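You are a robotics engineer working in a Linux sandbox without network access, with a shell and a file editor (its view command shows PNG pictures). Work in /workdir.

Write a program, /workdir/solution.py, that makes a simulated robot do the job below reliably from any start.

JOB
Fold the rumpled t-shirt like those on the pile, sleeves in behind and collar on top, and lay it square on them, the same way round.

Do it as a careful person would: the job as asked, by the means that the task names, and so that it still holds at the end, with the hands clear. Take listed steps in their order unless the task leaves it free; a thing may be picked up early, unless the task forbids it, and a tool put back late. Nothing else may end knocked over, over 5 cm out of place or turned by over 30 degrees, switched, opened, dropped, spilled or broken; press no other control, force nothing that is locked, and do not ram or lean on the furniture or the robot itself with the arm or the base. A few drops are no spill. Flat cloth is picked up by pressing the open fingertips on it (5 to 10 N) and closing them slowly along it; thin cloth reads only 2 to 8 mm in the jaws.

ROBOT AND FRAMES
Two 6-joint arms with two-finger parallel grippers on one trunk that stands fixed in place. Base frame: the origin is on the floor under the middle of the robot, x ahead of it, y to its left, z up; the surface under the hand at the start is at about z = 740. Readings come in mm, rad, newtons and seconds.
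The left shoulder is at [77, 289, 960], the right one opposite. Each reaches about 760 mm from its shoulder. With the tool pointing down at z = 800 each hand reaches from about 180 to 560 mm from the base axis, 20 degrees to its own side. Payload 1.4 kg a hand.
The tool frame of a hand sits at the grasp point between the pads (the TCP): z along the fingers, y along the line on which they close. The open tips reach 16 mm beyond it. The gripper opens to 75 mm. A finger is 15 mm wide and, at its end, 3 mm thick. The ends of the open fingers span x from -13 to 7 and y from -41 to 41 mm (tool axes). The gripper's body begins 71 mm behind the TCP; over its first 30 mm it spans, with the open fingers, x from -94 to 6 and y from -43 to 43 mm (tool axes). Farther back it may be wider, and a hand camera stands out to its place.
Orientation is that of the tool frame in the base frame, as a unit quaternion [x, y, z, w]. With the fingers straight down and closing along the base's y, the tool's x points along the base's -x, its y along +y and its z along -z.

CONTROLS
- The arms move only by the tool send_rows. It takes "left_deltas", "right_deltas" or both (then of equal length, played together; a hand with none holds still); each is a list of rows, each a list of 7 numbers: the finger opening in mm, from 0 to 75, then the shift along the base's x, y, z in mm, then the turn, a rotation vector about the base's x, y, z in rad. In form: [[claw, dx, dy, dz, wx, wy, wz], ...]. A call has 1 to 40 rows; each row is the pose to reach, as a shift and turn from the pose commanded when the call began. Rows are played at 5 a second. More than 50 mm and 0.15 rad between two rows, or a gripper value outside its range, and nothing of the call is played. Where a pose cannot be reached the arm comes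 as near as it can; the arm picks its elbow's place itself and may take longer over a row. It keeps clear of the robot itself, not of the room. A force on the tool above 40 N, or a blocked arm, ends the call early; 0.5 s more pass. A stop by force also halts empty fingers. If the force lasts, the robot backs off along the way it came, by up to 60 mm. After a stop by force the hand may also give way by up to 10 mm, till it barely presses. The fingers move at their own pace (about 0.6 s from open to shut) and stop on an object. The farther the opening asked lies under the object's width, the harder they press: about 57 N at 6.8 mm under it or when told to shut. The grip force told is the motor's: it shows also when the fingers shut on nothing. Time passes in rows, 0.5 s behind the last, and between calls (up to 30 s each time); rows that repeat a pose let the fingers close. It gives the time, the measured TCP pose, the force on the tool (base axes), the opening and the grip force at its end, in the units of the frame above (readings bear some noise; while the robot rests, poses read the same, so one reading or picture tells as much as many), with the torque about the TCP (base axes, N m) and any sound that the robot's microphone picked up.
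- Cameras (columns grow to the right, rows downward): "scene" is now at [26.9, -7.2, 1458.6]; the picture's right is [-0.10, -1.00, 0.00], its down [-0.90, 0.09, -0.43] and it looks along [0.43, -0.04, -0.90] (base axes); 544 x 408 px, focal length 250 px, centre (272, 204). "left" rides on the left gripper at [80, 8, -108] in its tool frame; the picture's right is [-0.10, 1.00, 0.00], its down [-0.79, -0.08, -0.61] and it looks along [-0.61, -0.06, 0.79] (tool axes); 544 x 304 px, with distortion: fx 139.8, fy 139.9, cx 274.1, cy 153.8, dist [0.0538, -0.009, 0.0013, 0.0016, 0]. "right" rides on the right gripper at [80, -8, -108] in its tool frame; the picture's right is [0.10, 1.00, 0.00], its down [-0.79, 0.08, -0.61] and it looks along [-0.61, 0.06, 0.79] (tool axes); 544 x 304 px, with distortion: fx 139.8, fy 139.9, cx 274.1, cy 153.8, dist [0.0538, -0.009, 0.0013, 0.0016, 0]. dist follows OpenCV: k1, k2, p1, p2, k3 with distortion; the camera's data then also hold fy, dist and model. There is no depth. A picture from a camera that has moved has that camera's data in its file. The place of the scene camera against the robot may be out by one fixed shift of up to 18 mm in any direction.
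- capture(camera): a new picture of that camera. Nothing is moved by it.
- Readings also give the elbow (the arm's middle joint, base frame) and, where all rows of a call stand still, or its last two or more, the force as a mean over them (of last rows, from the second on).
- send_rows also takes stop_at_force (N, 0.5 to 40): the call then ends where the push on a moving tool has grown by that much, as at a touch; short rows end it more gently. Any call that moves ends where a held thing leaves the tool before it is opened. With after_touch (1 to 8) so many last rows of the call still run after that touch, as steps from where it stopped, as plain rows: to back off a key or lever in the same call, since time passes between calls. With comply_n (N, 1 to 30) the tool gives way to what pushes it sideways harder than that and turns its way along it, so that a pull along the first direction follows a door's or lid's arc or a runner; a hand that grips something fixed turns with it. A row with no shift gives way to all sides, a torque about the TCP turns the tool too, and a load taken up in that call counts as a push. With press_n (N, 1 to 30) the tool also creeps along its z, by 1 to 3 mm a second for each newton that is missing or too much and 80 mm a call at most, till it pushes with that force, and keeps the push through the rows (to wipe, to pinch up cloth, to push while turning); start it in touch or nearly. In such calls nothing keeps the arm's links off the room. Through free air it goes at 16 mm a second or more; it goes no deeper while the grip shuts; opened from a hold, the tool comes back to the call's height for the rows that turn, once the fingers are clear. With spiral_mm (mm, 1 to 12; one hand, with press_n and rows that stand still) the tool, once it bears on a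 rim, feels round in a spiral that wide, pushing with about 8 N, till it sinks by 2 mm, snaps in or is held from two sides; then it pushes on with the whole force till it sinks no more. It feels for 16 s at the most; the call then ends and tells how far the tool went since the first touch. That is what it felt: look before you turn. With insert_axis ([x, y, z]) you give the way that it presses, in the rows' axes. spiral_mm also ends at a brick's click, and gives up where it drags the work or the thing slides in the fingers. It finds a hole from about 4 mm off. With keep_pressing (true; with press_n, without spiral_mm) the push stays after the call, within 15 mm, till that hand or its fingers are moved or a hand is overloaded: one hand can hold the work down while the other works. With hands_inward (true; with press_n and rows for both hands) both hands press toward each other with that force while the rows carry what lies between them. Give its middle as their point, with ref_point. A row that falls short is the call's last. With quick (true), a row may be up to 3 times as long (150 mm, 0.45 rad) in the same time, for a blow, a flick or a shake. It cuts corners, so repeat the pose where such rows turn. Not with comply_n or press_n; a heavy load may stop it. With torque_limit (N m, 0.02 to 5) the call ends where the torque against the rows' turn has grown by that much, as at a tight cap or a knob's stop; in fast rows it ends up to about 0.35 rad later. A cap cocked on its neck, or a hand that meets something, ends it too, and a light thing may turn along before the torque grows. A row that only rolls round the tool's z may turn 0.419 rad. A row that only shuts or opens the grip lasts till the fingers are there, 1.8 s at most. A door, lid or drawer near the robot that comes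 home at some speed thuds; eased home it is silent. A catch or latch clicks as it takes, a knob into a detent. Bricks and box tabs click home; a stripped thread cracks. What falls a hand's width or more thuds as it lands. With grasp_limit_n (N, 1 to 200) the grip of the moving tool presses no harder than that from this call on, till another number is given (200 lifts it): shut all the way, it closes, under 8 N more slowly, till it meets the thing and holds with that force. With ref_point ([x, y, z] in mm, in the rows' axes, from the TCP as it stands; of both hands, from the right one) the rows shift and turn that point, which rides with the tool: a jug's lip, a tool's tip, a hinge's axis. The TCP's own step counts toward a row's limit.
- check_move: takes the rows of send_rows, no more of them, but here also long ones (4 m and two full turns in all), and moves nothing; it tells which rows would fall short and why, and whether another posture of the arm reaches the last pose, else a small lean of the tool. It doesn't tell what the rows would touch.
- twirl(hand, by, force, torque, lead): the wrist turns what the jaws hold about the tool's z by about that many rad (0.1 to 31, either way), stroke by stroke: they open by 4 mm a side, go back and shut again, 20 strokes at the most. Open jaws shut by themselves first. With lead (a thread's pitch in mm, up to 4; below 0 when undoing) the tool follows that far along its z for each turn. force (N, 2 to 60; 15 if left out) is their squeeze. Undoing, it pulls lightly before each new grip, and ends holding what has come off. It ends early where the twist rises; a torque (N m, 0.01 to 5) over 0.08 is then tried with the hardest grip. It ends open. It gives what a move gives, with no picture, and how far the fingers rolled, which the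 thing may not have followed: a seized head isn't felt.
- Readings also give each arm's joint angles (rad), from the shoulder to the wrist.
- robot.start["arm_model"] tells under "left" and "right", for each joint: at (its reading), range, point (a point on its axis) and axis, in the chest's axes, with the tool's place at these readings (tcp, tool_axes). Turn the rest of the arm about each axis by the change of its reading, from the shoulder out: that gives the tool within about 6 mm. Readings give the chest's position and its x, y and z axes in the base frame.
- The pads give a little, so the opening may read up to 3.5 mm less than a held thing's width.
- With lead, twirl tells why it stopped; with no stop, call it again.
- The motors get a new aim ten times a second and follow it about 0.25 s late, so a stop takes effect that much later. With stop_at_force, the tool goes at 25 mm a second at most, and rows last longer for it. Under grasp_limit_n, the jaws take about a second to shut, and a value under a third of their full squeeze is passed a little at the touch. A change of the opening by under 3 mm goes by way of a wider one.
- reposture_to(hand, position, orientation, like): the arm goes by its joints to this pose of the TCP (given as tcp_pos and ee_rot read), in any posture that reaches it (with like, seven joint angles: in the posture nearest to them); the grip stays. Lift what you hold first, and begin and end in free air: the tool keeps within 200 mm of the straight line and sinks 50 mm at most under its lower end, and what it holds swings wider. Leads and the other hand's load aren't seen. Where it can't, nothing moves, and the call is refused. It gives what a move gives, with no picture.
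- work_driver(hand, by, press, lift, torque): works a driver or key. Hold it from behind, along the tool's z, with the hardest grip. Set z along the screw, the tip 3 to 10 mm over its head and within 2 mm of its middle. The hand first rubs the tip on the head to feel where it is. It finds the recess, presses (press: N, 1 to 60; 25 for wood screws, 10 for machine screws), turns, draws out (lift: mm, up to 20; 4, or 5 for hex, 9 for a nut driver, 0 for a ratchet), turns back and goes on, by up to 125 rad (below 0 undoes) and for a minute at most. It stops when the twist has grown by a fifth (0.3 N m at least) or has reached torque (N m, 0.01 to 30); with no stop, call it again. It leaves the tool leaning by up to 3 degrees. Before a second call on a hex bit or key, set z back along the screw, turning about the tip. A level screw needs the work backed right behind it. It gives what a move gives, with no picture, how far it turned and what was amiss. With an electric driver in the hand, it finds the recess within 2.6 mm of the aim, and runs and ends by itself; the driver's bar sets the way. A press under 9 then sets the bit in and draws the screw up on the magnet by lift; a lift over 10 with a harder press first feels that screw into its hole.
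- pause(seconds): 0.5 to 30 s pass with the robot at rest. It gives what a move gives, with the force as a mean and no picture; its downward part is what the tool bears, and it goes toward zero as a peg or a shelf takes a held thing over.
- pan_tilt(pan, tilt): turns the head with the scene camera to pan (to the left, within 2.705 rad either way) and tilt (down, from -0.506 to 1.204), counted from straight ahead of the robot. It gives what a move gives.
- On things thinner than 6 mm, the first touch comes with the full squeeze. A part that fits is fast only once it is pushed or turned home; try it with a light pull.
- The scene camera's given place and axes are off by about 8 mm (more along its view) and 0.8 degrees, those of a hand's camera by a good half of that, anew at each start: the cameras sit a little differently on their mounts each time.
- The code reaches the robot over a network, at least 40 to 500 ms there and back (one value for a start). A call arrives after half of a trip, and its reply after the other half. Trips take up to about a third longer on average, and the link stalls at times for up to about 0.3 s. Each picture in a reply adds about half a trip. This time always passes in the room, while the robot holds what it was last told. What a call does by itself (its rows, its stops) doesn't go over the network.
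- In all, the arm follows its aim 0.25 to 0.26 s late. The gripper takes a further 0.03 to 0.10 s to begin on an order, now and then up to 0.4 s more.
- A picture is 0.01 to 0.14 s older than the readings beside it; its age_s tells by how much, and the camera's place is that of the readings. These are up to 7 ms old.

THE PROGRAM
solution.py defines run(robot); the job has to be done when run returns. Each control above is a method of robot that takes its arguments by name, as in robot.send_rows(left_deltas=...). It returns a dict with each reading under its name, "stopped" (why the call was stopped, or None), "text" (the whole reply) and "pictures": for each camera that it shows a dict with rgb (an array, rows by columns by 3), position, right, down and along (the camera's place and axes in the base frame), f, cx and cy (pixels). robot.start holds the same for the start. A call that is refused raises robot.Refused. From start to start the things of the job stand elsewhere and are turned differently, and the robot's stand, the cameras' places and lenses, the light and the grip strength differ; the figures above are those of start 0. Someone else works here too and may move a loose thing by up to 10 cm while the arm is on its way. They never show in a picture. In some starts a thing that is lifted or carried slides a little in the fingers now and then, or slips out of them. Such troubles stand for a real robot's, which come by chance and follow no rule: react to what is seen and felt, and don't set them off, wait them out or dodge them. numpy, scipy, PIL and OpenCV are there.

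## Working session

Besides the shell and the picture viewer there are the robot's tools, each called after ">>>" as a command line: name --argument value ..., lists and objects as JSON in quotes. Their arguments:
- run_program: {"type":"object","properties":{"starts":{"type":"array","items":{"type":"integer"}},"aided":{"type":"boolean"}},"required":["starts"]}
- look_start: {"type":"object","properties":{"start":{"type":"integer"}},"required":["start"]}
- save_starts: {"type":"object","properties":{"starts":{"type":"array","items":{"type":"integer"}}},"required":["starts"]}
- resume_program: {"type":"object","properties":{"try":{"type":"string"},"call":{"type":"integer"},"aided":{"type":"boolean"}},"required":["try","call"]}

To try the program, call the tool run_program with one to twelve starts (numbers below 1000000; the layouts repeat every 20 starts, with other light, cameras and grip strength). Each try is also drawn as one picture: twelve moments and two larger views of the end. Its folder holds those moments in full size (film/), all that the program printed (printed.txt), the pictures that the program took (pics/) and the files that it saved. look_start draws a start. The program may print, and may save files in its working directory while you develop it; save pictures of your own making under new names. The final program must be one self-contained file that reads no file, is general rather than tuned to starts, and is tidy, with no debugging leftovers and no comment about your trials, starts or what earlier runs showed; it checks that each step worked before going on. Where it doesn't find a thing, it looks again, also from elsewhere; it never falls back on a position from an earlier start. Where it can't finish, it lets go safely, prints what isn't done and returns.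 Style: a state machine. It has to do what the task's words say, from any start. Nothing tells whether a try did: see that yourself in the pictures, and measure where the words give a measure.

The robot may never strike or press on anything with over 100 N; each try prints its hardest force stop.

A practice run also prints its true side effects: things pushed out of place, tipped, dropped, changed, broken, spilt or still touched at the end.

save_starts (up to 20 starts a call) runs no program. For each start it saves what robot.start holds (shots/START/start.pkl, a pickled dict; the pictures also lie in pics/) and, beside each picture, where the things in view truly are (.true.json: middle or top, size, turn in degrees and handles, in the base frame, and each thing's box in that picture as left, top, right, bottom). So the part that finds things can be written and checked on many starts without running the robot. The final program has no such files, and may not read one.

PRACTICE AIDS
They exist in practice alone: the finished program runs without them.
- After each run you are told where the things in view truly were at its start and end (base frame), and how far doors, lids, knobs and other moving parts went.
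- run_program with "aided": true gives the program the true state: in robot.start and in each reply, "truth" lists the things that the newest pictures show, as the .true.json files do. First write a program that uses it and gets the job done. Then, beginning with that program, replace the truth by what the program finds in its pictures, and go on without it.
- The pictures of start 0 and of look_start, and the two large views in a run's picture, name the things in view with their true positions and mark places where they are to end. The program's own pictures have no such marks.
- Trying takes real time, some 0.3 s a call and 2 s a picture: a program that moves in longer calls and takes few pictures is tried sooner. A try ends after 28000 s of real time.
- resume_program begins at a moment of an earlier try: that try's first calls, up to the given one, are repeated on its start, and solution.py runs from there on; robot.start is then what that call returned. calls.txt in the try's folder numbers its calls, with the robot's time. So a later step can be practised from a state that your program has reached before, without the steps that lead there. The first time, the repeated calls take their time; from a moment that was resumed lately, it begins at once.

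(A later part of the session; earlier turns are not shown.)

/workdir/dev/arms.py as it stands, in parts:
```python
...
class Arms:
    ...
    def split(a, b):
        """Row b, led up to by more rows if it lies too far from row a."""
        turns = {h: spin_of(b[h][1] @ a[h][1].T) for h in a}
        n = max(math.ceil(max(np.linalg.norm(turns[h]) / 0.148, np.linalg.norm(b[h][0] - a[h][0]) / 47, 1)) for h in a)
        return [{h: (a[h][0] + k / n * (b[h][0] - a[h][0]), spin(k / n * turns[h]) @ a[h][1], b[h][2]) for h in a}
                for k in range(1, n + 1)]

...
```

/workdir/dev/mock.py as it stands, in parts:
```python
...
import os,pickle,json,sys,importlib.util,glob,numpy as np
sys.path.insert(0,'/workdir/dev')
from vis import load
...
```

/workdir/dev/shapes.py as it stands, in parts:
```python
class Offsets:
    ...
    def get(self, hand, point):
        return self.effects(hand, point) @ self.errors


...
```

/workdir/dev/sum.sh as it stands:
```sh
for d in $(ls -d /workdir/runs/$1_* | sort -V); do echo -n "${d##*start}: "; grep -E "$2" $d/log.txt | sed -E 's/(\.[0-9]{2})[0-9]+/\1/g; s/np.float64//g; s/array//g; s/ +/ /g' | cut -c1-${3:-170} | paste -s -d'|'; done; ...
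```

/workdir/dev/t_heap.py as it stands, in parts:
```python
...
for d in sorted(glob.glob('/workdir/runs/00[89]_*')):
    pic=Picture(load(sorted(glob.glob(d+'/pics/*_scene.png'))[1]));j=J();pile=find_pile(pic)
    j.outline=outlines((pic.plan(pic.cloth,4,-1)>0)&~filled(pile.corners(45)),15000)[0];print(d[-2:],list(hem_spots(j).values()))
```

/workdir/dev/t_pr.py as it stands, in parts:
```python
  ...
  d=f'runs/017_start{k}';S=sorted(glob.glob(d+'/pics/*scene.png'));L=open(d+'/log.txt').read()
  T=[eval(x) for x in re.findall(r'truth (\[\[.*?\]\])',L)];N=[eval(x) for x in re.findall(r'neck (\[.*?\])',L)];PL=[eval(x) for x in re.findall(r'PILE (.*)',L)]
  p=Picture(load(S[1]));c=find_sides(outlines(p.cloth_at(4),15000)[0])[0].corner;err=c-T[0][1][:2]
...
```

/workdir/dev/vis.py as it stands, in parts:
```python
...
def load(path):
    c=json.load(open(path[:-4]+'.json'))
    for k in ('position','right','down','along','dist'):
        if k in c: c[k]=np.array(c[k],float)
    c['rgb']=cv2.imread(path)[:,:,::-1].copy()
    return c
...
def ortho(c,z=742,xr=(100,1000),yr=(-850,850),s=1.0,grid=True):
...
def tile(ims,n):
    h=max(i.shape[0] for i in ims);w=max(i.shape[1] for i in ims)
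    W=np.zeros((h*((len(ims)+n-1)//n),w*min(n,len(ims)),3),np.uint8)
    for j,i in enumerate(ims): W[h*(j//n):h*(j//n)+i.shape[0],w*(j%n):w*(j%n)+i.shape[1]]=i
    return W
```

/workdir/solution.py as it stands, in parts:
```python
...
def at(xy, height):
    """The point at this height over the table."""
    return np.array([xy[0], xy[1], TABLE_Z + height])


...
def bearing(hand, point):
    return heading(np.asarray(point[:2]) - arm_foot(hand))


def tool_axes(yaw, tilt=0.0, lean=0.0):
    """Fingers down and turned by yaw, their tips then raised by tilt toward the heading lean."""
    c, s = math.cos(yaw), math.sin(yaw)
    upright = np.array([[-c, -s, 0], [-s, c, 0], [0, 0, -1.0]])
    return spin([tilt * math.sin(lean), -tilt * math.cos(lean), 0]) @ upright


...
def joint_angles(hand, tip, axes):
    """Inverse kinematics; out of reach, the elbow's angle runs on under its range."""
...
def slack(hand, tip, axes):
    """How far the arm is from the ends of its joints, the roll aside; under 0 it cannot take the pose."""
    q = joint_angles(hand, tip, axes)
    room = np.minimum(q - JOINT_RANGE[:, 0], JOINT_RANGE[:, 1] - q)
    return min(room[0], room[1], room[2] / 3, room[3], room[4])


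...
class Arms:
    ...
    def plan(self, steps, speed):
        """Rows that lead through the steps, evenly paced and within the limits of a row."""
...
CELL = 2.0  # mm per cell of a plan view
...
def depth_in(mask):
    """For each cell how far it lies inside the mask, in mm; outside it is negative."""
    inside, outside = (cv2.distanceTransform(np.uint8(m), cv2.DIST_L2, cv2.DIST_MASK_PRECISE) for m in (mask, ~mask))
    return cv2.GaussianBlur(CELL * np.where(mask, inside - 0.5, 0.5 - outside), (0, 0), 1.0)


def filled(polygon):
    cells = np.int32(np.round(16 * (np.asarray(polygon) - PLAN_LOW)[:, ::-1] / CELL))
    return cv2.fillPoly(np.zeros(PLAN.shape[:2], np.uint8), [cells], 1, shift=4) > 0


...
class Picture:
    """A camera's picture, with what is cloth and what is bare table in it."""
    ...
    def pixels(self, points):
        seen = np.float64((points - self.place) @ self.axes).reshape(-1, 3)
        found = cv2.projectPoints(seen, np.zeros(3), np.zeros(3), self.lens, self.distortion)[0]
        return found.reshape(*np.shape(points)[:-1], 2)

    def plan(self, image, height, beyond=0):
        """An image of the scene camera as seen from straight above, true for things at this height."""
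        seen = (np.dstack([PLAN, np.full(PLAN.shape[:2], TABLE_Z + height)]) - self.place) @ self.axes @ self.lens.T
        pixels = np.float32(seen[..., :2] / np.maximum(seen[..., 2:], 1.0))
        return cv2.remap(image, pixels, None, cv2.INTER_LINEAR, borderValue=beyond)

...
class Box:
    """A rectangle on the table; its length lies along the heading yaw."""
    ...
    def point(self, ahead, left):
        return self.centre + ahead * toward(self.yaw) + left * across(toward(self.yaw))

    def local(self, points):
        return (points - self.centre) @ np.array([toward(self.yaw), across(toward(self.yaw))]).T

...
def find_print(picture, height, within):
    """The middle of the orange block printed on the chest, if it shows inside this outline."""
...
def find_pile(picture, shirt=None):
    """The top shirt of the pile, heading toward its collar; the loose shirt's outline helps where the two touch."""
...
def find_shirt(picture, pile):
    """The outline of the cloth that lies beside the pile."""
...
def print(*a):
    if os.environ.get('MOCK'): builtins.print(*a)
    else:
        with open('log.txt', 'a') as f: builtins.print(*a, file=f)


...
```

```bash
cd /workdir && cat > dev/stage.py <<'E'
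# stage.py RUN what [-k starts]: plan views of the picture taken at a stage (by the PIC lines of the log)
import sys;sys.path.insert(0,'/workdir/dev')
from vis import *
import re
run,what=sys.argv[1:3];ks=sys.argv[3].split(',') if len(sys.argv)>3 else None;ims=[]
for d in sorted(glob.glob(f'/workdir/runs/{run}_*'),key=lambda p:int(p.split('start')[-1])):
    if ks and d.split('start')[-1] not in ks: continue
    ps=sorted(glob.glob(d+'/pics/*_scene.png'));i=0;hits=[]
    for l in open(d+'/log.txt'):
        if l.startswith('  truth') or l.startswith('  pic'): i+=1
        if l.startswith(what): hits.append(i)
    r,z,s={'waist':((150,950,-350,450),742,0.44),'halved':((150,850,-200,500),745,0.5)}.get(what,((240,780,-610,-70),800,0.65))
    for i in hits if len(sys.argv)>4 else hits[-1:]:
        im=ortho(load(ps[i]),z=z,xr=r[:2],yr=r[2:],s=s);cv2.putText(im,os.path.basename(d)+' '+os.path.basename(ps[i])[:3],(30,im.shape[0]-5),0,0.5,(0,255,255));ims.append(im)
cv2.imwrite(f'/workdir/view/{what}.png',tile(ims,4))
E
python3 dev/stage.py 019 halved; python3 dev/stage.py 019 FINAL; python3 dev/stage.py 019 waist; sh dev/sum.sh 019 "VAR|FAIL|NOTE" 130 | sed "s/'//g"; sh dev/sum.sh 019 "PACKET|FINAL" 150 | sed 's/Packet//g; s/[][()]//g; s/, shift=None//g'
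```

```text
0: VAR {lean: 0, opl: 55, sweep: 5, arc: 0, tight: 4, ey: 225, trav: 1, ru: 0}| NOTE [stopped in row 16 (right hand): the force on the tool passed its limit at 40 N (the readings are from after the stop); the|FAIL return_pile stopped in row 16 (right hand): the force on the tool passed its limit at 40 N (the readings are from after the s
1: VAR {lean: 0.6, opl: 55, sweep: 15, arc: 0, tight: 12, ey: 225, trav: 1, ru: 0}
3: VAR {lean: 0.6, opl: 72, sweep: 5, arc: 1, tight: 4, ey: 225, trav: 1, ru: 0}| NOTE [stopped in row 12 (left hand): the held thing left the tool; the commanded pose is now the measured one]
6: VAR {lean: 0, opl: 72, sweep: 5, arc: 0, tight: 12, ey: 260, trav: 1.1, ru: 15}
7: VAR {lean: 0.6, opl: 72, sweep: 15, arc: 0, tight: 4, ey: 260, trav: 1.1, ru: 15}| NOTE [left hand out of reach, approached as far as the arm can: row 12 (row 12: the arm is stretched; short by 0.0 mm and 0.0 ra
8: VAR {lean: 0, opl: 55, sweep: 28, arc: 0, tight: 4, ey: 260, trav: 1.1, ru: 0}| NOTE [stopped in row 4 (left hand): the force on the tool passed its limit at 41 N (the readings are from after the stop); the c
9: VAR {lean: 0.6, opl: 55, sweep: 5, arc: 1, tight: 12, ey: 260, trav: 1.1, ru: 0}
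10: VAR {lean: 0, opl: 72, sweep: 15, arc: 1, tight: 12, ey: 260, trav: 1.1, ru: 0}| NOTE ["right hand out of reach, approached as far as the arm can: row 10 (row 10: the arm would meet the robots body; short by 1
11: VAR {lean: 0.6, opl: 72, sweep: 28, arc: 1, tight: 4, ey: 260, trav: 1.1, ru: 0}
14: VAR {lean: 0, opl: 72, sweep: 28, arc: 0, tight: 12, ey: 225, trav: 1, ru: 0}
16: VAR {lean: 0, opl: 55, sweep: 15, arc: 1, tight: 4, ey: 225, trav: 1, ru: 15}
17: VAR {lean: 0.6, opl: 55, sweep: 28, arc: 1, tight: 12, ey: 225, trav: 1, ru: 15}| NOTE [left hand out of reach, approached as far as the arm can: row 9 (row 9: the arm is stretched; short by 0.0 mm and 0.0 rad)
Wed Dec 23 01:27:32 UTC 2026
0: PACKET far= -3.5, -13.6, beyond=-37. , 2.1, 9.9, 4. , creases=8.12, shift= 5.4, 20.6|PACKET far= -2.5, -13.8, beyond=-37. , 3.3, 3.8, 4. , creases=7.68, shift=-4.6, 17.1|FINAL far= -2.3, -14.5, beyond=-41.3, 3.9, 16.4, 9. , creases=7.56, shift=-5.4, 18.6
1: PACKET far=-1.7, 6.4, beyond=-31.3, 7. , 0.9, 5.5, creases=5.86, shift= 3.2, -14.6|FINAL far=0.6, 6.6, beyond=-29. , 7. , 5.4, 6.1, creases=5.32, shift= 2.6, -11. 
3: PACKET far=-0., -4., beyond=-5.4, 2.9, -1.6, 38. , creases=7.70, shift= 16.7, -29.1|PACKET far=1. , 6.3, beyond=-8.9, 8.4, -0.6, 37.2, creases=8.15, shift= 20.2, -26.1|FINAL far=1.9, 6.7, beyond=-16.4, 8.9, 2.4, 47. , creases=8.59, shift= 18.4, -31.6
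6: PACKET far=-3.2, 1.2, beyond=-31.7, 2.7, -4.3, -0.3, creases=13.99, shift= 16.1, -18.7|FINAL far=-3.2, 1.2, beyond=-28.4, 3.5, -1.8, 1.3, creases=13.62, shift= 15. , -16.9
7: PACKET far=21. , 16.9, beyond= 3.7, 27.6, -6. , 4.6, creases=8.27, shift= 33.6, -24.3|PACKET far=6.7, 5.3, beyond=-9. , 13.6, -6. , 4.1, creases=8.77, shift= 30.2, -12.9|FINAL far=7.9, 4.7, beyond=-9. , 13.6, 0.1, 4. , creases=9.18, shift= 30.6, -22.2
8: PACKET far=-21. , -10.6, beyond=-38.8, -9.1, 33.4, 14. , creases=10.73, shift= 52.3, -22.3|PACKET far=-19.4, -10.9, beyond=-38.5, -9.6, 47.8, 11.2, creases=9.50, shift= 52.6, -16.9|FINAL far=-19.2, -11.3, beyond=-38.7, -10. , 48.4, 15.7, creases=9.49, shift= 52.1, -14.7
9: PACKET far=-22.1, -14.7, beyond=-11.7, -10.3, -9.3, 26.2, creases=12.03, shift= 59.8, -30.4|PACKET far=-20.9, -12.5, beyond=-20.1, -6.2, -9.3, 25.8, creases=11.44, shift= 57.3, -35.5|FINAL far=-20.3, -11.9, beyond=-23.5, -6.2, -1.2, 38.2, creases=11.62, shift= 44.2, -32.9
10: PACKET far=-2.2, -9.9, beyond=-45.3, 1.4, 17.4, -1.9, creases=8.99, shift= -4.3, -12.9|PACKET far= -3.6, -10.3, beyond=-45.3, 1.2, 32.2, -2.6, creases=8.36, shift=-14.4, -16.8|FINAL far= -3.5, -10.8, beyond=-45.3, 1.2, 32.2, 5.8, creases=9.15, shift=-15.7, -13.3
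11: PACKET far=-15.2, -8.5, beyond=-8.7, -7.2, -1.2, 35.9, creases=6.32, shift= 6.8, -20.6|PACKET far=-5.8, 1.7, beyond=-10.4, 2.6, -1.2, 29.9, creases=5.95, shift= 4.8, -20.9|FINAL far=-9.8, 0.5, beyond=-16.1, 1.6, 3.3, 36.7, creases=7.03, shift= 3. , -30.7
14: PACKET far= -3.2, -11. , beyond=-8.5, -2.7, -3.2, 20.4, creases=14.96, shift= 32.2, -20.2|PACKET far=-5.2, -4.2, beyond=-5.8, -2.2, -3.7, 15.6, creases=17.04, shift= 27.7, -21. |FINAL far=-5.6, -2.4, beyond=-10.2, -1.1, 0.8, 30.5, creases=18.40, shift= 27.9, -25.2
16: PACKET far=-11.6, 5.6, beyond=-6.5, 7.3, -0.6, 5.3, creases=12.38, shift= 48.9, -10.2|FINAL far=-11. , 6.1, beyond=-8.7, 7.5, 3.2, 5.2, creases=10.59, shift= 46.6, -13.3
17: PACKET far=-19.3, -11.9, beyond=-44.7, -10.5, 38.7, 8.4, creases=10.23, shift=-15.3, -18.8|PACKET far=-13.7, -11.7, beyond=-44.7, -10.6, 58.5, 5.9, creases=11.34, shift=-11.8, -21.4|FINAL far=-12.3, -11.8, beyond=-45.4, -9.3, 55.4, 11.9, creases=10.93, shift=-16.3, -27.4
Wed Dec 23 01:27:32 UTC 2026
```

View /workdir/view/halved.png

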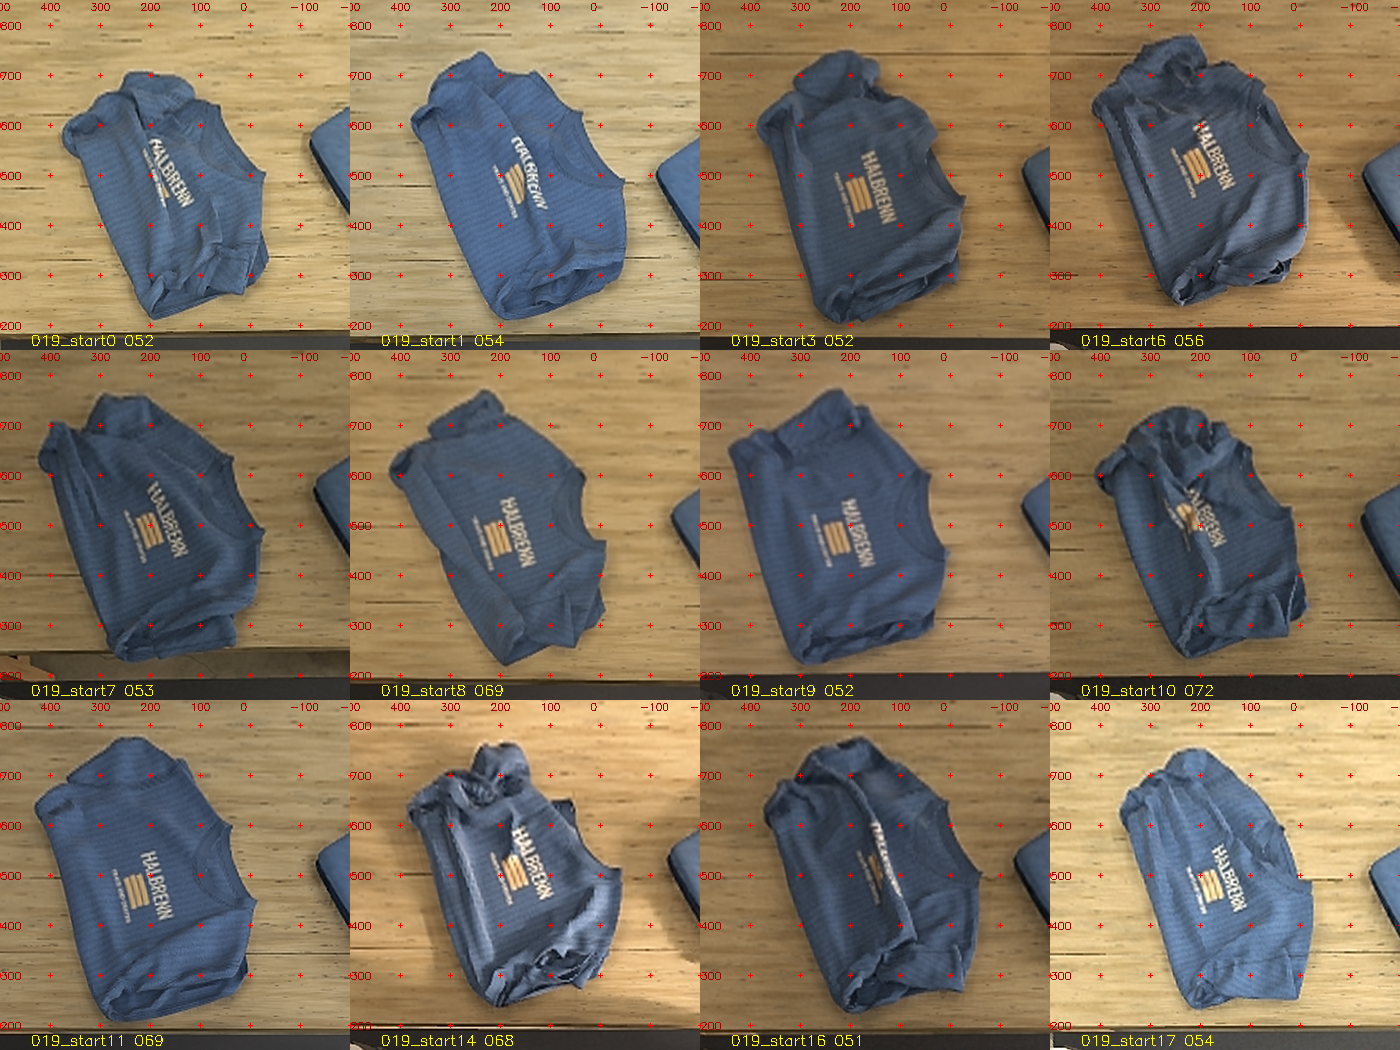

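View /workdir/view/FINAL.png

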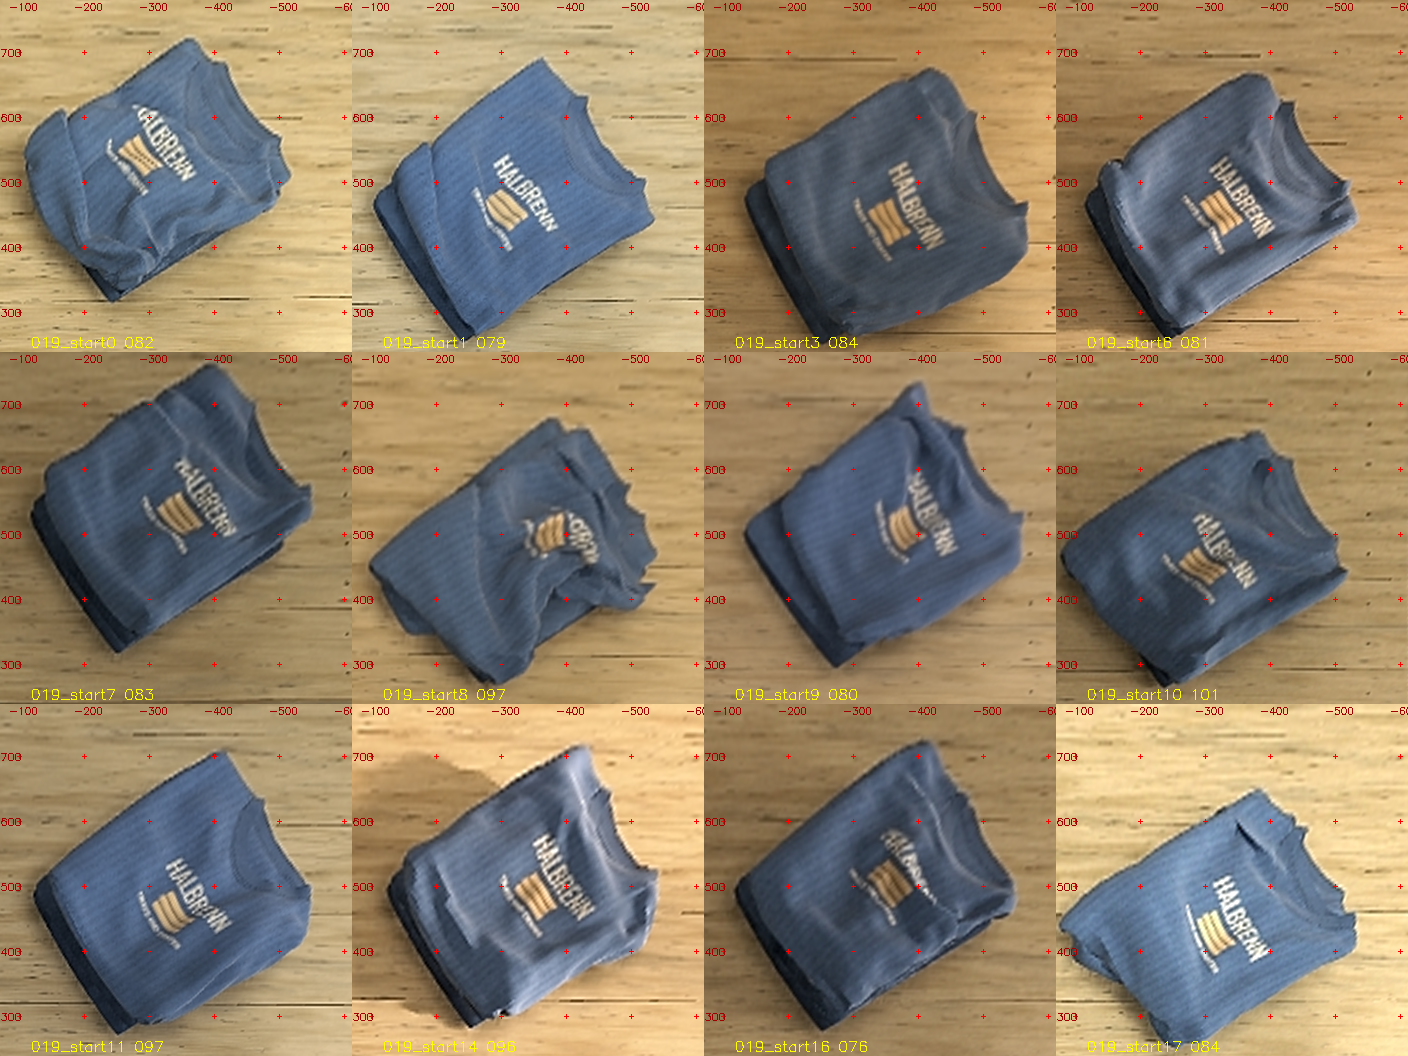

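```bash
cd /workdir && cat dev/vis.py | head -40; python3 - <<'E'
import json,glob
for k in (10,3): print([t for t in json.load(open(glob.glob(f'/workdir/shots/{k}/pics/*scene.true.json')[0])) if 'folded' in str(t)])
E
python3 - <<'E'
import sys,os;sys.path.insert(0,'dev');os.environ['MOCK']='1'
from vis import *
exec(open('solution.py').read())
ims=[]
def rect(p,box,h,s=1.0):
    a,l=np.mgrid[230:-230:-1/s,190:-190:-1/s];P=box.point(a[...,None],l[...,None]);px=np.float32(p.pixels(np.dstack([P,np.full(a.shape,740+h)])))
    im=cv2.remap(p.rgb[...,::-1].copy(),px,None,cv2.INTER_CUBIC);cv2.rectangle(im,(int(47*s),int(44*s)),(int(333*s),int(416*s)),(0,255,255));return im
for k in (1,14):
    ps=sorted(glob.glob(f'runs/019_start{k}/pics/*scene.png'))
    for f in (ps[1],[p for p in ps if p.endswith(('054_scene.png','068_scene.png'))][-1]):
        p=Picture(load(f));b=find_pile(p)
        if b is None: continue
        for h in (37,2): ims.append(rect(p,b,h,0.9))
cv2.imwrite('view/a.png',tile(ims,4))
E
```

```text
import json,sys,glob,os,numpy as np,cv2
def load(path):
    c=json.load(open(path[:-4]+'.json'))
    for k in ('position','right','down','along','dist'):
        if k in c: c[k]=np.array(c[k],float)
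    c['rgb']=cv2.imread(path)[:,:,::-1].copy()
    return c
def project(c,P):
    d=np.asarray(P,float)-c['position'];z=d@c['along'];z=np.where(z>1,z,np.nan)
    x=d@c['right']/z;y=d@c['down']/z
    if 'dist' in c:
        k1,k2,p1,p2,k3=c['dist'];r2=x*x+y*y;r2=np.where(r2<5.5,r2,np.nan);g=1+k1*r2+k2*r2*r2+k3*r2**3
        x,y=x*g+2*p1*x*y+p2*(r2+2*x*x),y*g+p1*(r2+2*y*y)+2*p2*x*y
    return np.stack([c['cx']+c['f']*x,c['cy']+c.get('fy',c['f'])*y],-1)
def ortho(c,z=742,xr=(100,1000),yr=(-850,850),s=1.0,grid=True):
    xs=np.arange(xr[1],xr[0],-1/s);ys=np.arange(yr[1],yr[0],-1/s)
    X,Y=np.meshgrid(xs,ys,indexing='ij')
    uv=np.nan_to_num(project(c,np.stack([X,Y,np.full_like(X,z)],-1)),nan=-99).astype(np.float32)-0.5
    im=cv2.remap(c['rgb'],uv[...,0],uv[...,1],cv2.INTER_CUBIC)[:,:,::-1].copy()
    if grid:
        for x in range(-200,1200,100):
            for y in range(-1000,1000,100):
                p=(int((yr[1]-y)*s),int((xr[1]-x)*s));cv2.drawMarker(im,p,(0,0,255),cv2.MARKER_CROSS,5)
            cv2.putText(im,str(x),(0,int((xr[1]-x)*s)+4),0,0.35,(0,0,160))
        for y in range(-1000,1000,100): cv2.putText(im,str(y),(int((yr[1]-y)*s)-10,10),0,0.33,(0,0,160))
    return im
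def tile(ims,n):
    h=max(i.shape[0] for i in ims);w=max(i.shape[1] for i in ims)
    W=np.zeros((h*((len(ims)+n-1)//n),w*min(n,len(ims)),3),np.uint8)
    for j,i in enumerate(ims): W[h*(j//n):h*(j//n)+i.shape[0],w*(j%n):w*(j%n)+i.shape[1]]=i
    return W
[]
[]
```

View /workdir/view/a.png

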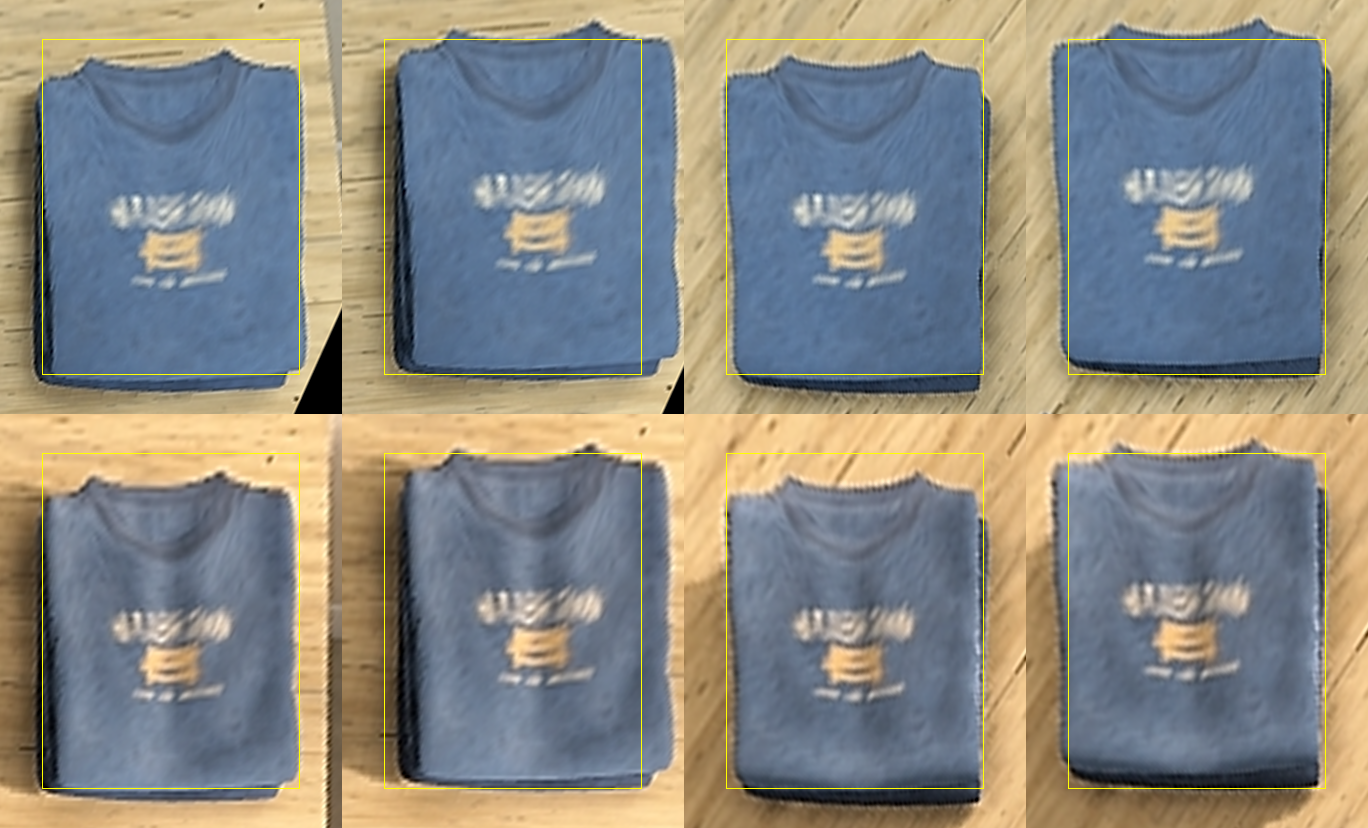

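```bash
cd /workdir && python3 - <<'E'
import json,glob
for k in (10,3): print(open(glob.glob(f'/workdir/shots/{k}/pics/*scene.true.json')[0]).read().replace('\n','').replace('  ','')[:1300])
E
sh dev/sum.sh 019 "^waist|^halved" 150 | sed "s/[][(){}']//g"; for k in 0 1 3 6 7 8 9 10 11 14 16 17; do echo -n "$k: "; sed -n '/^waist/,$p' runs/019_start$k/log.txt | grep -E "^up" | sed -E 's/ \[.*open//' | paste -s -d'|'; done
```

```text
{"time_s": 0.0, "things": [{"name": "blue t-shirt", "centre": [377.0, 112.0, 753.0], "corners": [[687.0, 45.0, 745.0], [278.0, 345.0, 758.0], [207.0, 17.0, 751.0], [569.0, -192.0, 742.0]], "top_z": 791.0, "own_corners": [[596.0, 245.0, 742.0], [569.0, -192.0, 742.0], [218.0, 16.0, 741.0], [270.0, 23.0, 751.0]], "lies_open": 0.45, "neck": [253.0, 269.0, 747.0], "box": [181, 124, 328, 235]}, {"name": "folded blue t-shirt", "centre": [419.0, -412.0, 769.0], "size": [286.0, 372.0, 20.0], "yaw": -96.0, "tilt": 0, "foot_top_z": [760.0, 779.0], "box": [352, 147, 401, 229]}]}
{"time_s": 0.0, "things": [{"name": "blue t-shirt", "centre": [385.0, 79.0, 753.0], "corners": [[669.0, -63.0, 745.0], [347.0, 330.0, 758.0], [197.0, 30.0, 751.0], [496.0, -263.0, 742.0]], "top_z": 791.0, "own_corners": [[630.0, 154.0, 742.0], [496.0, -263.0, 742.0], [208.0, 26.0, 741.0], [260.0, 20.0, 751.0]], "lies_open": 0.46, "neck": [304.0, 262.0, 747.0], "box": [159, 106, 347, 248]}, {"name": "folded blue t-shirt", "centre": [393.0, -491.0, 769.0], "size": [286.0, 372.0, 20.0], "yaw": -93.0, "tilt": 0, "foot_top_z": [760.0, 779.0], "box": [401, 132, 507, 249]}]}
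0: waist 243.1 -23.  0.05 2.5 left: 209.0, right: 229.0 266 411.9 3.1|halved 418.4 299.2 -1.16 stray 3.3 print 155 tips 303.5 335.4 seams 205.0, 239.0 sh 291.0
1: waist 235.4 -8.  0.04 1.6 left: 224.0, right: 242.0 283 428.7 -7.6|halved 430.5 309.6 -1.22 stray 1.9 print 152 tips 321.8 356.1 seams 230.0, 253.0 sh 334.0
3: waist 256.6 1.  0.06 4.0 left: 188.0, right: 253.0 280 None|halved 419.2 324.6 -1.29 stray 1.5 print 149 tips 332.3 349.2 seams 233.0, 239.0 sh 319.0
6: waist 270.9 10.  0.04 2.3 left: 230.0, right: 227.0 256 401.8 16.1|halved 468.7 349.8 -1.24 stray 0.6 print 152 tips 341.5 369.3 seams 215.0, 257.0 sh 341.0
7: waist 264.8 1.  0.07 2.4 left: 212.0, right: 245.0 280 None|halved 436.5 350.2 -1.24 stray 2.0 print 159 tips 359.7 372.8 seams 270.0, 242.0 sh 343.0
8: waist 244.4 11.  0.02 2.0 left: 204.0, right: 243.0 280 None|halved 416.4 317.  -1.11 stray 3.3 print 126 tips 334.1 314.2 seams 245.0, 235.0 sh 295.0
9: waist 273.2 81.  0.01 2.6 left: 204.0, right: 243.0 280 None|halved 428. 382.6 -1.29 stray 1.6 print 163 tips 374.1 370.3 seams 248.0, 230.0 sh 346.0
10: waist 272.5 89.  0.04 1.8 left: 198.0, right: 227.0 280 None|halved 463.6 348.5 -1.19 stray 4.2 print 137 tips 300.7 332.2 seams 182.0, 266.0 sh 313.0
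11: waist 253.2 15.  0.02 1.2 left: 218.0, right: 237.0 280 None|halved 433.5 365.1 -1.33 stray 1.4 print 142 tips 355.1 369.9 seams 248.0, 246.0 sh 341.0
14: waist 264.2 1.  0.04 3.5 left: 207.0, right: 239.0 280 None|halved 459. 324.3 -1.29 stray 1.6 print 159 tips 309. 366.3 seams 222.0, 245.0 sh 337.0
16: waist 246.8 -6.  -0.02 1.3 left: 233.0, right: 233.0 280 None|halved 457.4 314.6 -1.26 stray 1.6 print 174 tips 350.6 370.6 seams 226.0, 263.0 sh 348.0
17: waist 259.9 -18.  0.02 1.5 left: 218.0, right: 246.0 280 None|halved 438.7 297.9 -1.25 stray 1.4 print 126 tips 299.2 318.1 seams 237.0, 228.0 sh 297.0
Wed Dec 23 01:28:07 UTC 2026
0: up l 3.6 57.0|up r 3.0 56.9|up l 4.9 56.8|up r 4.5 56.9
1: up l 3.0 52.6|up r 3.4 51.4|up l 5.7 7.2|up r 6.1 39.3
3: up l 3.6 45.8|up r 3.4 51.9|up l 4.9 14.0|up r 6.8 29.5
6: up l 3.7 56.6|up r 3.1 57.3|up l 5.4 43.6|up r 4.8 57.6
7: up l 3.2 33.2|up r 3.2 54.7|up l 2.8 54.7|up r 5.0 45.6
8: up l 3.0 57.7|up r 3.3 47.3|up l 3.3 57.8|up r 3.0 25.2
9: up l 3.1 53.0|up r 4.3 53.0|up l 5.1 10.8|up r 7.8 8.9
10: up l 3.8 58.1|up r 3.5 46.1|up l 4.9 39.8|up r 5.2 36.1
11: up l 3.0 58.4|up r 3.8 58.4|up l 6.7 8.3|up r 5.7 52.7
14: up l 3.3 52.7|up r 4.0 53.4|up l 3.3 47.5|up r 8.4 8.3
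16: up l 2.9 60.2|up r 2.9 60.0|up l 2.2 59.7|up r 6.7 8.9
17: up l 3.0 57.4|up r 3.0 57.7|up l 3.5 59.8|up r 2.4 46.4
```

View /workdir/view/waist.png

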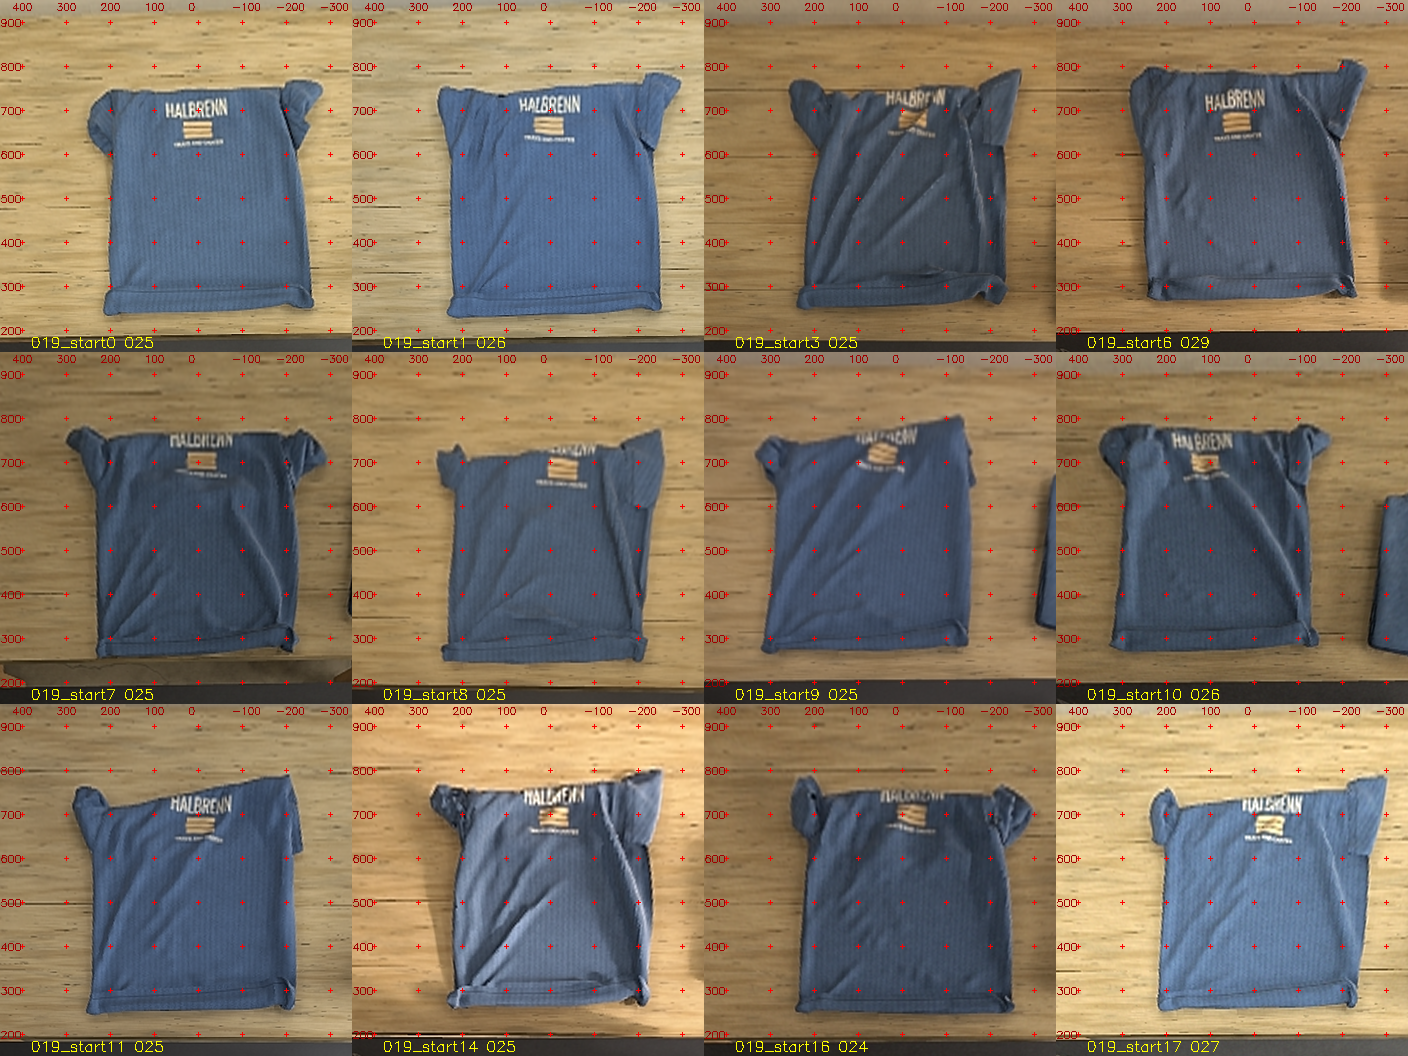

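```bash
cd /workdir && for k in 0 1 3 6 7 8 9 10 11 14 16 17; do echo -n "$k: "; sed -n '/^hang span/,$p' runs/019_start$k/log.txt | grep -E "^STROKE|^LOOK|^STACK" | sed -E 's/STROKE/S/; s/LOOK/=/; s/STACK/==/; s/ t [0-9.]+//; s/ [0-9]+ [0-9]+ home.*//; s/([0-9]{3})\.[0-9]*/\1/g; s/[][]//g; s/ +/ /g' | paste -s -d' '; done; grep -h "NOTE" runs/019_start10/log.txt | cut -c1-250; grep -B3 -A3 "NOTE" runs/019_start0/log.txt | cut -c1-150;  grep -B2 -A3 "NOTE" runs/019_start8/log.txt | cut -c1-150; grep -m2 "^hang" runs/019_start10/log.txt; python3 - <<'E'
import sys,os;sys.path.insert(0,'dev');os.environ['MOCK']='1'
from vis import *
exec(open('solution.py').read())
for k in (0,1,3,7,9,11,17):
    p=Picture(load(sorted(glob.glob(f'runs/019_start{k}/pics/*scene.png'))[3]));b=find_pile(p);s=find_shirt(p,b)
    ink = np.clip(-p.plan(p.tint, 4), 0, 1) * (depth_in(filled(s)) > 8)
    print(k,cv2.GaussianBlur(np.float32(ink), (0, 0), 15 / CELL).max(),find_print(p,4,s),end='|')
E
```

```text
0: = 512 -551 -0.05 S -1 -26 0.39 223 -> 541 -338 -0.99 = 552 -336 -0.98 S 1 -132 0.34 225 -> 514 -550 -0.05 == 515 -578 0.04 S -1 -76 0.01 24 -> 515 -553 -0.07 == 515 -577 0.04 S -1 -76 0.01 24 -> 515 -553 -0.07
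1: = 449 -576 -0.08 S -1 -13 0.41 248 -> 480 -338 -0.99 = 490 -333 -0.95 S 1 -119 0.34 254 -> 448 -576 -0.08 == 450 -578 0.05 S -1 -159 0.1 10 -> 449 -568 -0.04 == 450 -575 0.04 S 1 138 0.09 9 -> 451 -585 -0.03 == 440 -600 -0.08 S -1 -21 -0.14 24 -> 446 -576 -0.08 == 441 -594 -0.08 S -1 -23 -0.13 19 -> 445 -575 -0.08 == 441 -594 -0.08
3: = 391 -496 -0.08 S -1 -85 0.05 186 -> 475 -338 -1.0 = 478 -361 -1.05 S 1 -107 -0.01 167 -> 391 -496 -0.08 == 400 -487 0.01
6: = 439 -518 0.03 S -1 -62 0.29 192 -> 475 -338 -1.0 = 484 -338 -0.99 S 1 -134 0.23 193 -> 438 -518 0.03 == 440 -500 0.03
7: = 509 -490 -0.13 S -1 -54 0.36 160 -> 541 -338 -0.99 = 554 -344 -0.98 S 1 -146 0.27 154 -> 512 -489 -0.13 == 513 -497 -0.03
8: = 462 -537 -0.07 S -1 -33 0.38 208 -> 493 -338 -0.99 = 511 -379 -1.02 S 1 -152 -0.19 69 -> 458 -423 -0.36 = 460 -439 -0.37 S -1 -63 0.36 108 -> 494 -338 -0.99 = 507 -360 -0.95 S 1 -129 0.26 187 -> 461 -536 -0.07 == 454 -569 0.19 S -1 -159 -0.16 35 -> 457 -534 -0.06 == 454 -569 0.19 S -1 -159 -0.16 35 -> 457 -534 -0.06 == 454 -569 0.19 S -1 -159 -0.16 35 -> 457 -534 -0.06 == 454 -569 0.19 S -1 -159 -0.16 35 -> 457 -534 -0.06 == 454 -569 0.19
9: = 487 -447 -0.12 S -1 -105 0.28 117 -> 518 -338 -1.0 = 532 -357 -0.93 S 1 -156 0.06 102 -> 487 -447 -0.12 == 493 -456 -0.14
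10: = 440 -406 -0.12 S -1 -156 0.13 90 -> 475 -325 -0.96 = 462 -346 -0.64 S 1 41 -0.02 39 -> 437 -376 -0.72 = 441 -370 -0.75 S -1 -90 0.06 46 -> 475 -338 -1.0 = 491 -339 -1.03 S 1 -159 -0.12 95 -> 431 -409 -0.14 == 451 -429 -0.22 S -1 128 0.31 24 -> 448 -405 -0.12 == 451 -411 -0.12
11: = 468 -552 -0.02 S -1 -32 0.36 225 -> 499 -338 -0.99 = 513 -369 -1.05 S 1 -159 -0.15 69 -> 460 -413 -0.38 = 462 -429 -0.39 S -1 -76 0.3 99 -> 500 -338 -1.0 = 506 -350 -0.99 S 1 -136 0.31 213 -> 467 -552 -0.01 == 469 -541 0.11 S 1 132 0.03 14 -> 470 -556 0.01 == 465 -564 0.0
14: = 475 -566 0.01 S -1 -30 0.36 239 -> 506 -338 -0.99 = 522 -373 -1.06 S 1 -159 -0.17 69 -> 468 -416 -0.39 = 469 -432 -0.38 S -1 -74 0.3 102 -> 507 -338 -1.0 = 514 -352 -0.99 S 1 -133 0.31 225 -> 475 -565 0.01 == 476 -549 0.14 S 1 124 -0.0 18 -> 478 -567 0.02 == 468 -580 0.01
16: = 463 -550 -0.09 S -1 -23 0.39 221 -> 494 -338 -0.99 = 513 -348 -0.97 S 1 -123 0.28 214 -> 463 -549 -0.08 == 457 -550 -0.07
17: = 428 -518 -0.02 S -1 -61 0.25 193 -> 475 -338 -1.0 = 479 -352 -1.02 S 1 -137 0.21 181 -> 427 -518 -0.02 == 436 -518 0.07
  NOTE ["right hand out of reach, approached as far as the arm can: row 10 (row 10: the arm would meet the robot's body; short by 11.0 mm and 0.017 rad)"]
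  PILE [([510, -529, 769], 4.0), ([512, -529, 749], 0.0)]
STACK [ 515.7 -577.9] 0.04 329 294 home [ 512.6 -551.8] -0.05
STROKE -1 -76 0.01 24 -> [ 515.7 -553.3] -0.07
  NOTE ['stopped in row 16 (right hand): the force on the tool passed its limit at 40 N (the readings are from after the stop); the commanded pose is 
stop l [ 230  560 1009] err [-4  6 -4] F [0 0 0] open 74.4 0.1
stop r [ 443 -755  758] err [0 0 0] F [ 5 -4  1] open 0.0 0.0
FAIL return_pile stopped in row 16 (right hand): the force on the tool passed its limit at 40 N (the readings are from after the stop); the commanded 
  reg r [ 0.2 10.9] [ 0.9 20.6] 1.0
  CAMLOW left 779 [305.6 192.  749. ]
  NOTE ['stopped in row 4 (left hand): the force on the tool passed its limit at 41 N (the readings are from after the stop); the commanded pose is no
stop l [306 191 752] err [0 0 0] F [1 0 4] open 54.8 0.0
stop r [422 -29 749] err [0 0 0] F [ 0  0 -1] open 75.1 0.2
press l [306 191 752] err [0 0 0] F [1 0 4] open 54.8 0.0
hang l [ 719  -39 1180] err [  3   4 -14] F [-9  4  0] open 3.5 58.1
hang r [ 380 -144 1180] err [  0  -6 -10] F [0 0 0] open 3.1 45.4Traceback (most recent call last):
  File "<stdin>", line 7, in <module>
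TypeError: print() got an unexpected keyword argument 'end'
```

```bash
cd /workdir && grep -B4 -A2 "NOTE" runs/019_start10/log.txt | cut -c1-130; python3 - <<'E'
import sys,os;sys.path.insert(0,'dev');os.environ['MOCK']='1'
from vis import *
exec(open('solution.py').read())
for k in (0,1,3,7,9,11,17):
    p=Picture(load(sorted(glob.glob(f'runs/019_start{k}/pics/*scene.png'))[3]));b=find_pile(p);s=find_shirt(p,b)
    ink = np.clip(-p.plan(p.tint, 4), 0, 1) * (depth_in(filled(s)) > 8)
    print(k,cv2.GaussianBlur(np.float32(ink), (0, 0), 15 / CELL).max(),find_print(p,4,s))
for x in (250,280,310):
  for t in (0.3,0.6,0.9):
    tip=at([x,-240],440);a=tool_axes(-1.12,t,bearing('right',tip));print(x,t,round(slack('right',tip,a),2),np.degrees(joint_angles('right',tip,a)))
import re
for k in (0,1,3,6,7,9,11,14,16):
    L=open(f'runs/019_start{k}/log.txt').read();o=[]
    a=L[:L.index('FINAL')]
    for part in (a,L):
        n=np.array(eval(re.findall(r'neck (\[.*?\])',part)[-1]));P=eval(re.findall(r'PILE (.*)',part)[-1])[0];B=Box(np.array(P[0][:2],float),math.radians(P[1]),0,0)
        o+=[B.local(n[:2]),re.findall(r'top ([\d.]+)',part)[-1]]
    print(k,*o,B.local(np.array(eval(re.findall(r'truth (.*) neck',L)[-1]))[:,:2]).round().tolist())
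E
```

```text
  JUMP right [ 231.5 -373.3  753.2] [ 180.6  -43.4   -4.5  214.1    0.6 -179.9]
  unreachable right [ 246.5 -302.3  753.8] -1.87 [ -13.2  143.6  152.1 -194.9   90.2   93.4]
  unreachable right [ 246.5 -302.3  753.8] -1.87 [ -13.3  144.   160.1 -195.3   90.1   93.4]
  CAMLOW right 727 [ 246.5 -302.3  753.8]
  NOTE ["right hand out of reach, approached as far as the arm can: row 10 (row 10: the arm would meet the robot's body; short by 
stop l [ 230  560 1009] err [ 0  6 -6] F [0 1 0] open 73.8 0.0
stop r [ 226 -392  745] err [0 0 0] F [ 0 -2 -1] open 0.0 44.0
0 0.69609344 [654.3   1.4]
1 0.7239745 [664.    2.8]
3 0.0925426 None
7 0.113802016 None
9 0.11636458 None
11 0.20978965 None
17 0.09971447 None
250 0.3 -0.45 [  2.5  -7.   56.5 113.9  85.6  67.3]
250 0.6 -0.12 [ -4.3 -24.5  77.3  94.8  77.9  63.4]
250 0.9 0.18 [-16.5 -40.1  96.   77.9  64.   58.9]
280 0.3 -0.44 [  2.7  -1.1  51.1 113.1  86.3  67.4]
280 0.6 -0.06 [ -1.8 -20.1  75.4  91.5  80.5  65.2]
280 0.9 0.29 [ -8.9 -36.7  96.2  71.5  71.3  63.9]
310 0.3 -0.45 [  2.8   5.8  43.6 113.7  86.8  67.4]
310 0.6 -0.02 [ -0.4 -15.2  72.7  88.9  82.2  66.1]
310 0.9 0.37 [ -5.  -32.4  95.4  66.9  75.6  65.9]
0 [115.9   0.2] 853.0 [117.3   0.8] 847.0 [[20.0, -15.0], [49.0, -61.0], [24.0, 12.0], [-18.0, -57.0]]
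1 [147.1 -20.4] 837.0 [149.3 -20.1] 836.0 [[111.0, 46.0], [95.0, -12.0], [47.0, 57.0], [16.0, -28.0]]
3 [165.5 -29.4] 826.0 [164.6 -31.7] 826.0 [[128.0, 23.0], [109.0, -113.0], [69.0, -33.0], [65.0, -1.0]]
6 [158.3 -13.9] 833.0 [158.4 -14.1] 832.0 [[118.0, 70.0], [62.0, 17.0], [70.0, 65.0], [31.0, -23.0]]
7 [176.  -19.8] 824.0 [178. -21.] 821.0 [[79.0, 15.0], [53.0, -39.0], [45.0, 78.0], [25.0, -6.0]]
9 [166.1 -38.8] 837.0 [168.  -38.7] 837.0 [[138.0, 77.0], [95.0, -79.0], [39.0, -160.0], [103.0, -14.0]]
11 [169.8 -36.1] 818.0 [170.7 -37. ] 817.0 [[137.0, 54.0], [101.0, -91.0], [15.0, -121.0], [57.0, -21.0]]
14 [159.9 -22.2] 825.0 [163.1 -27.7] 824.0 [[69.0, -1.0], [69.0, -106.0], [89.0, -28.0], [66.0, -28.0]]
16 [171.  -41.6] 827.0 [173.7 -40. ] 827.0 [[104.0, 45.0], [51.0, -0.0], [78.0, 43.0], [100.0, -24.0]]
```

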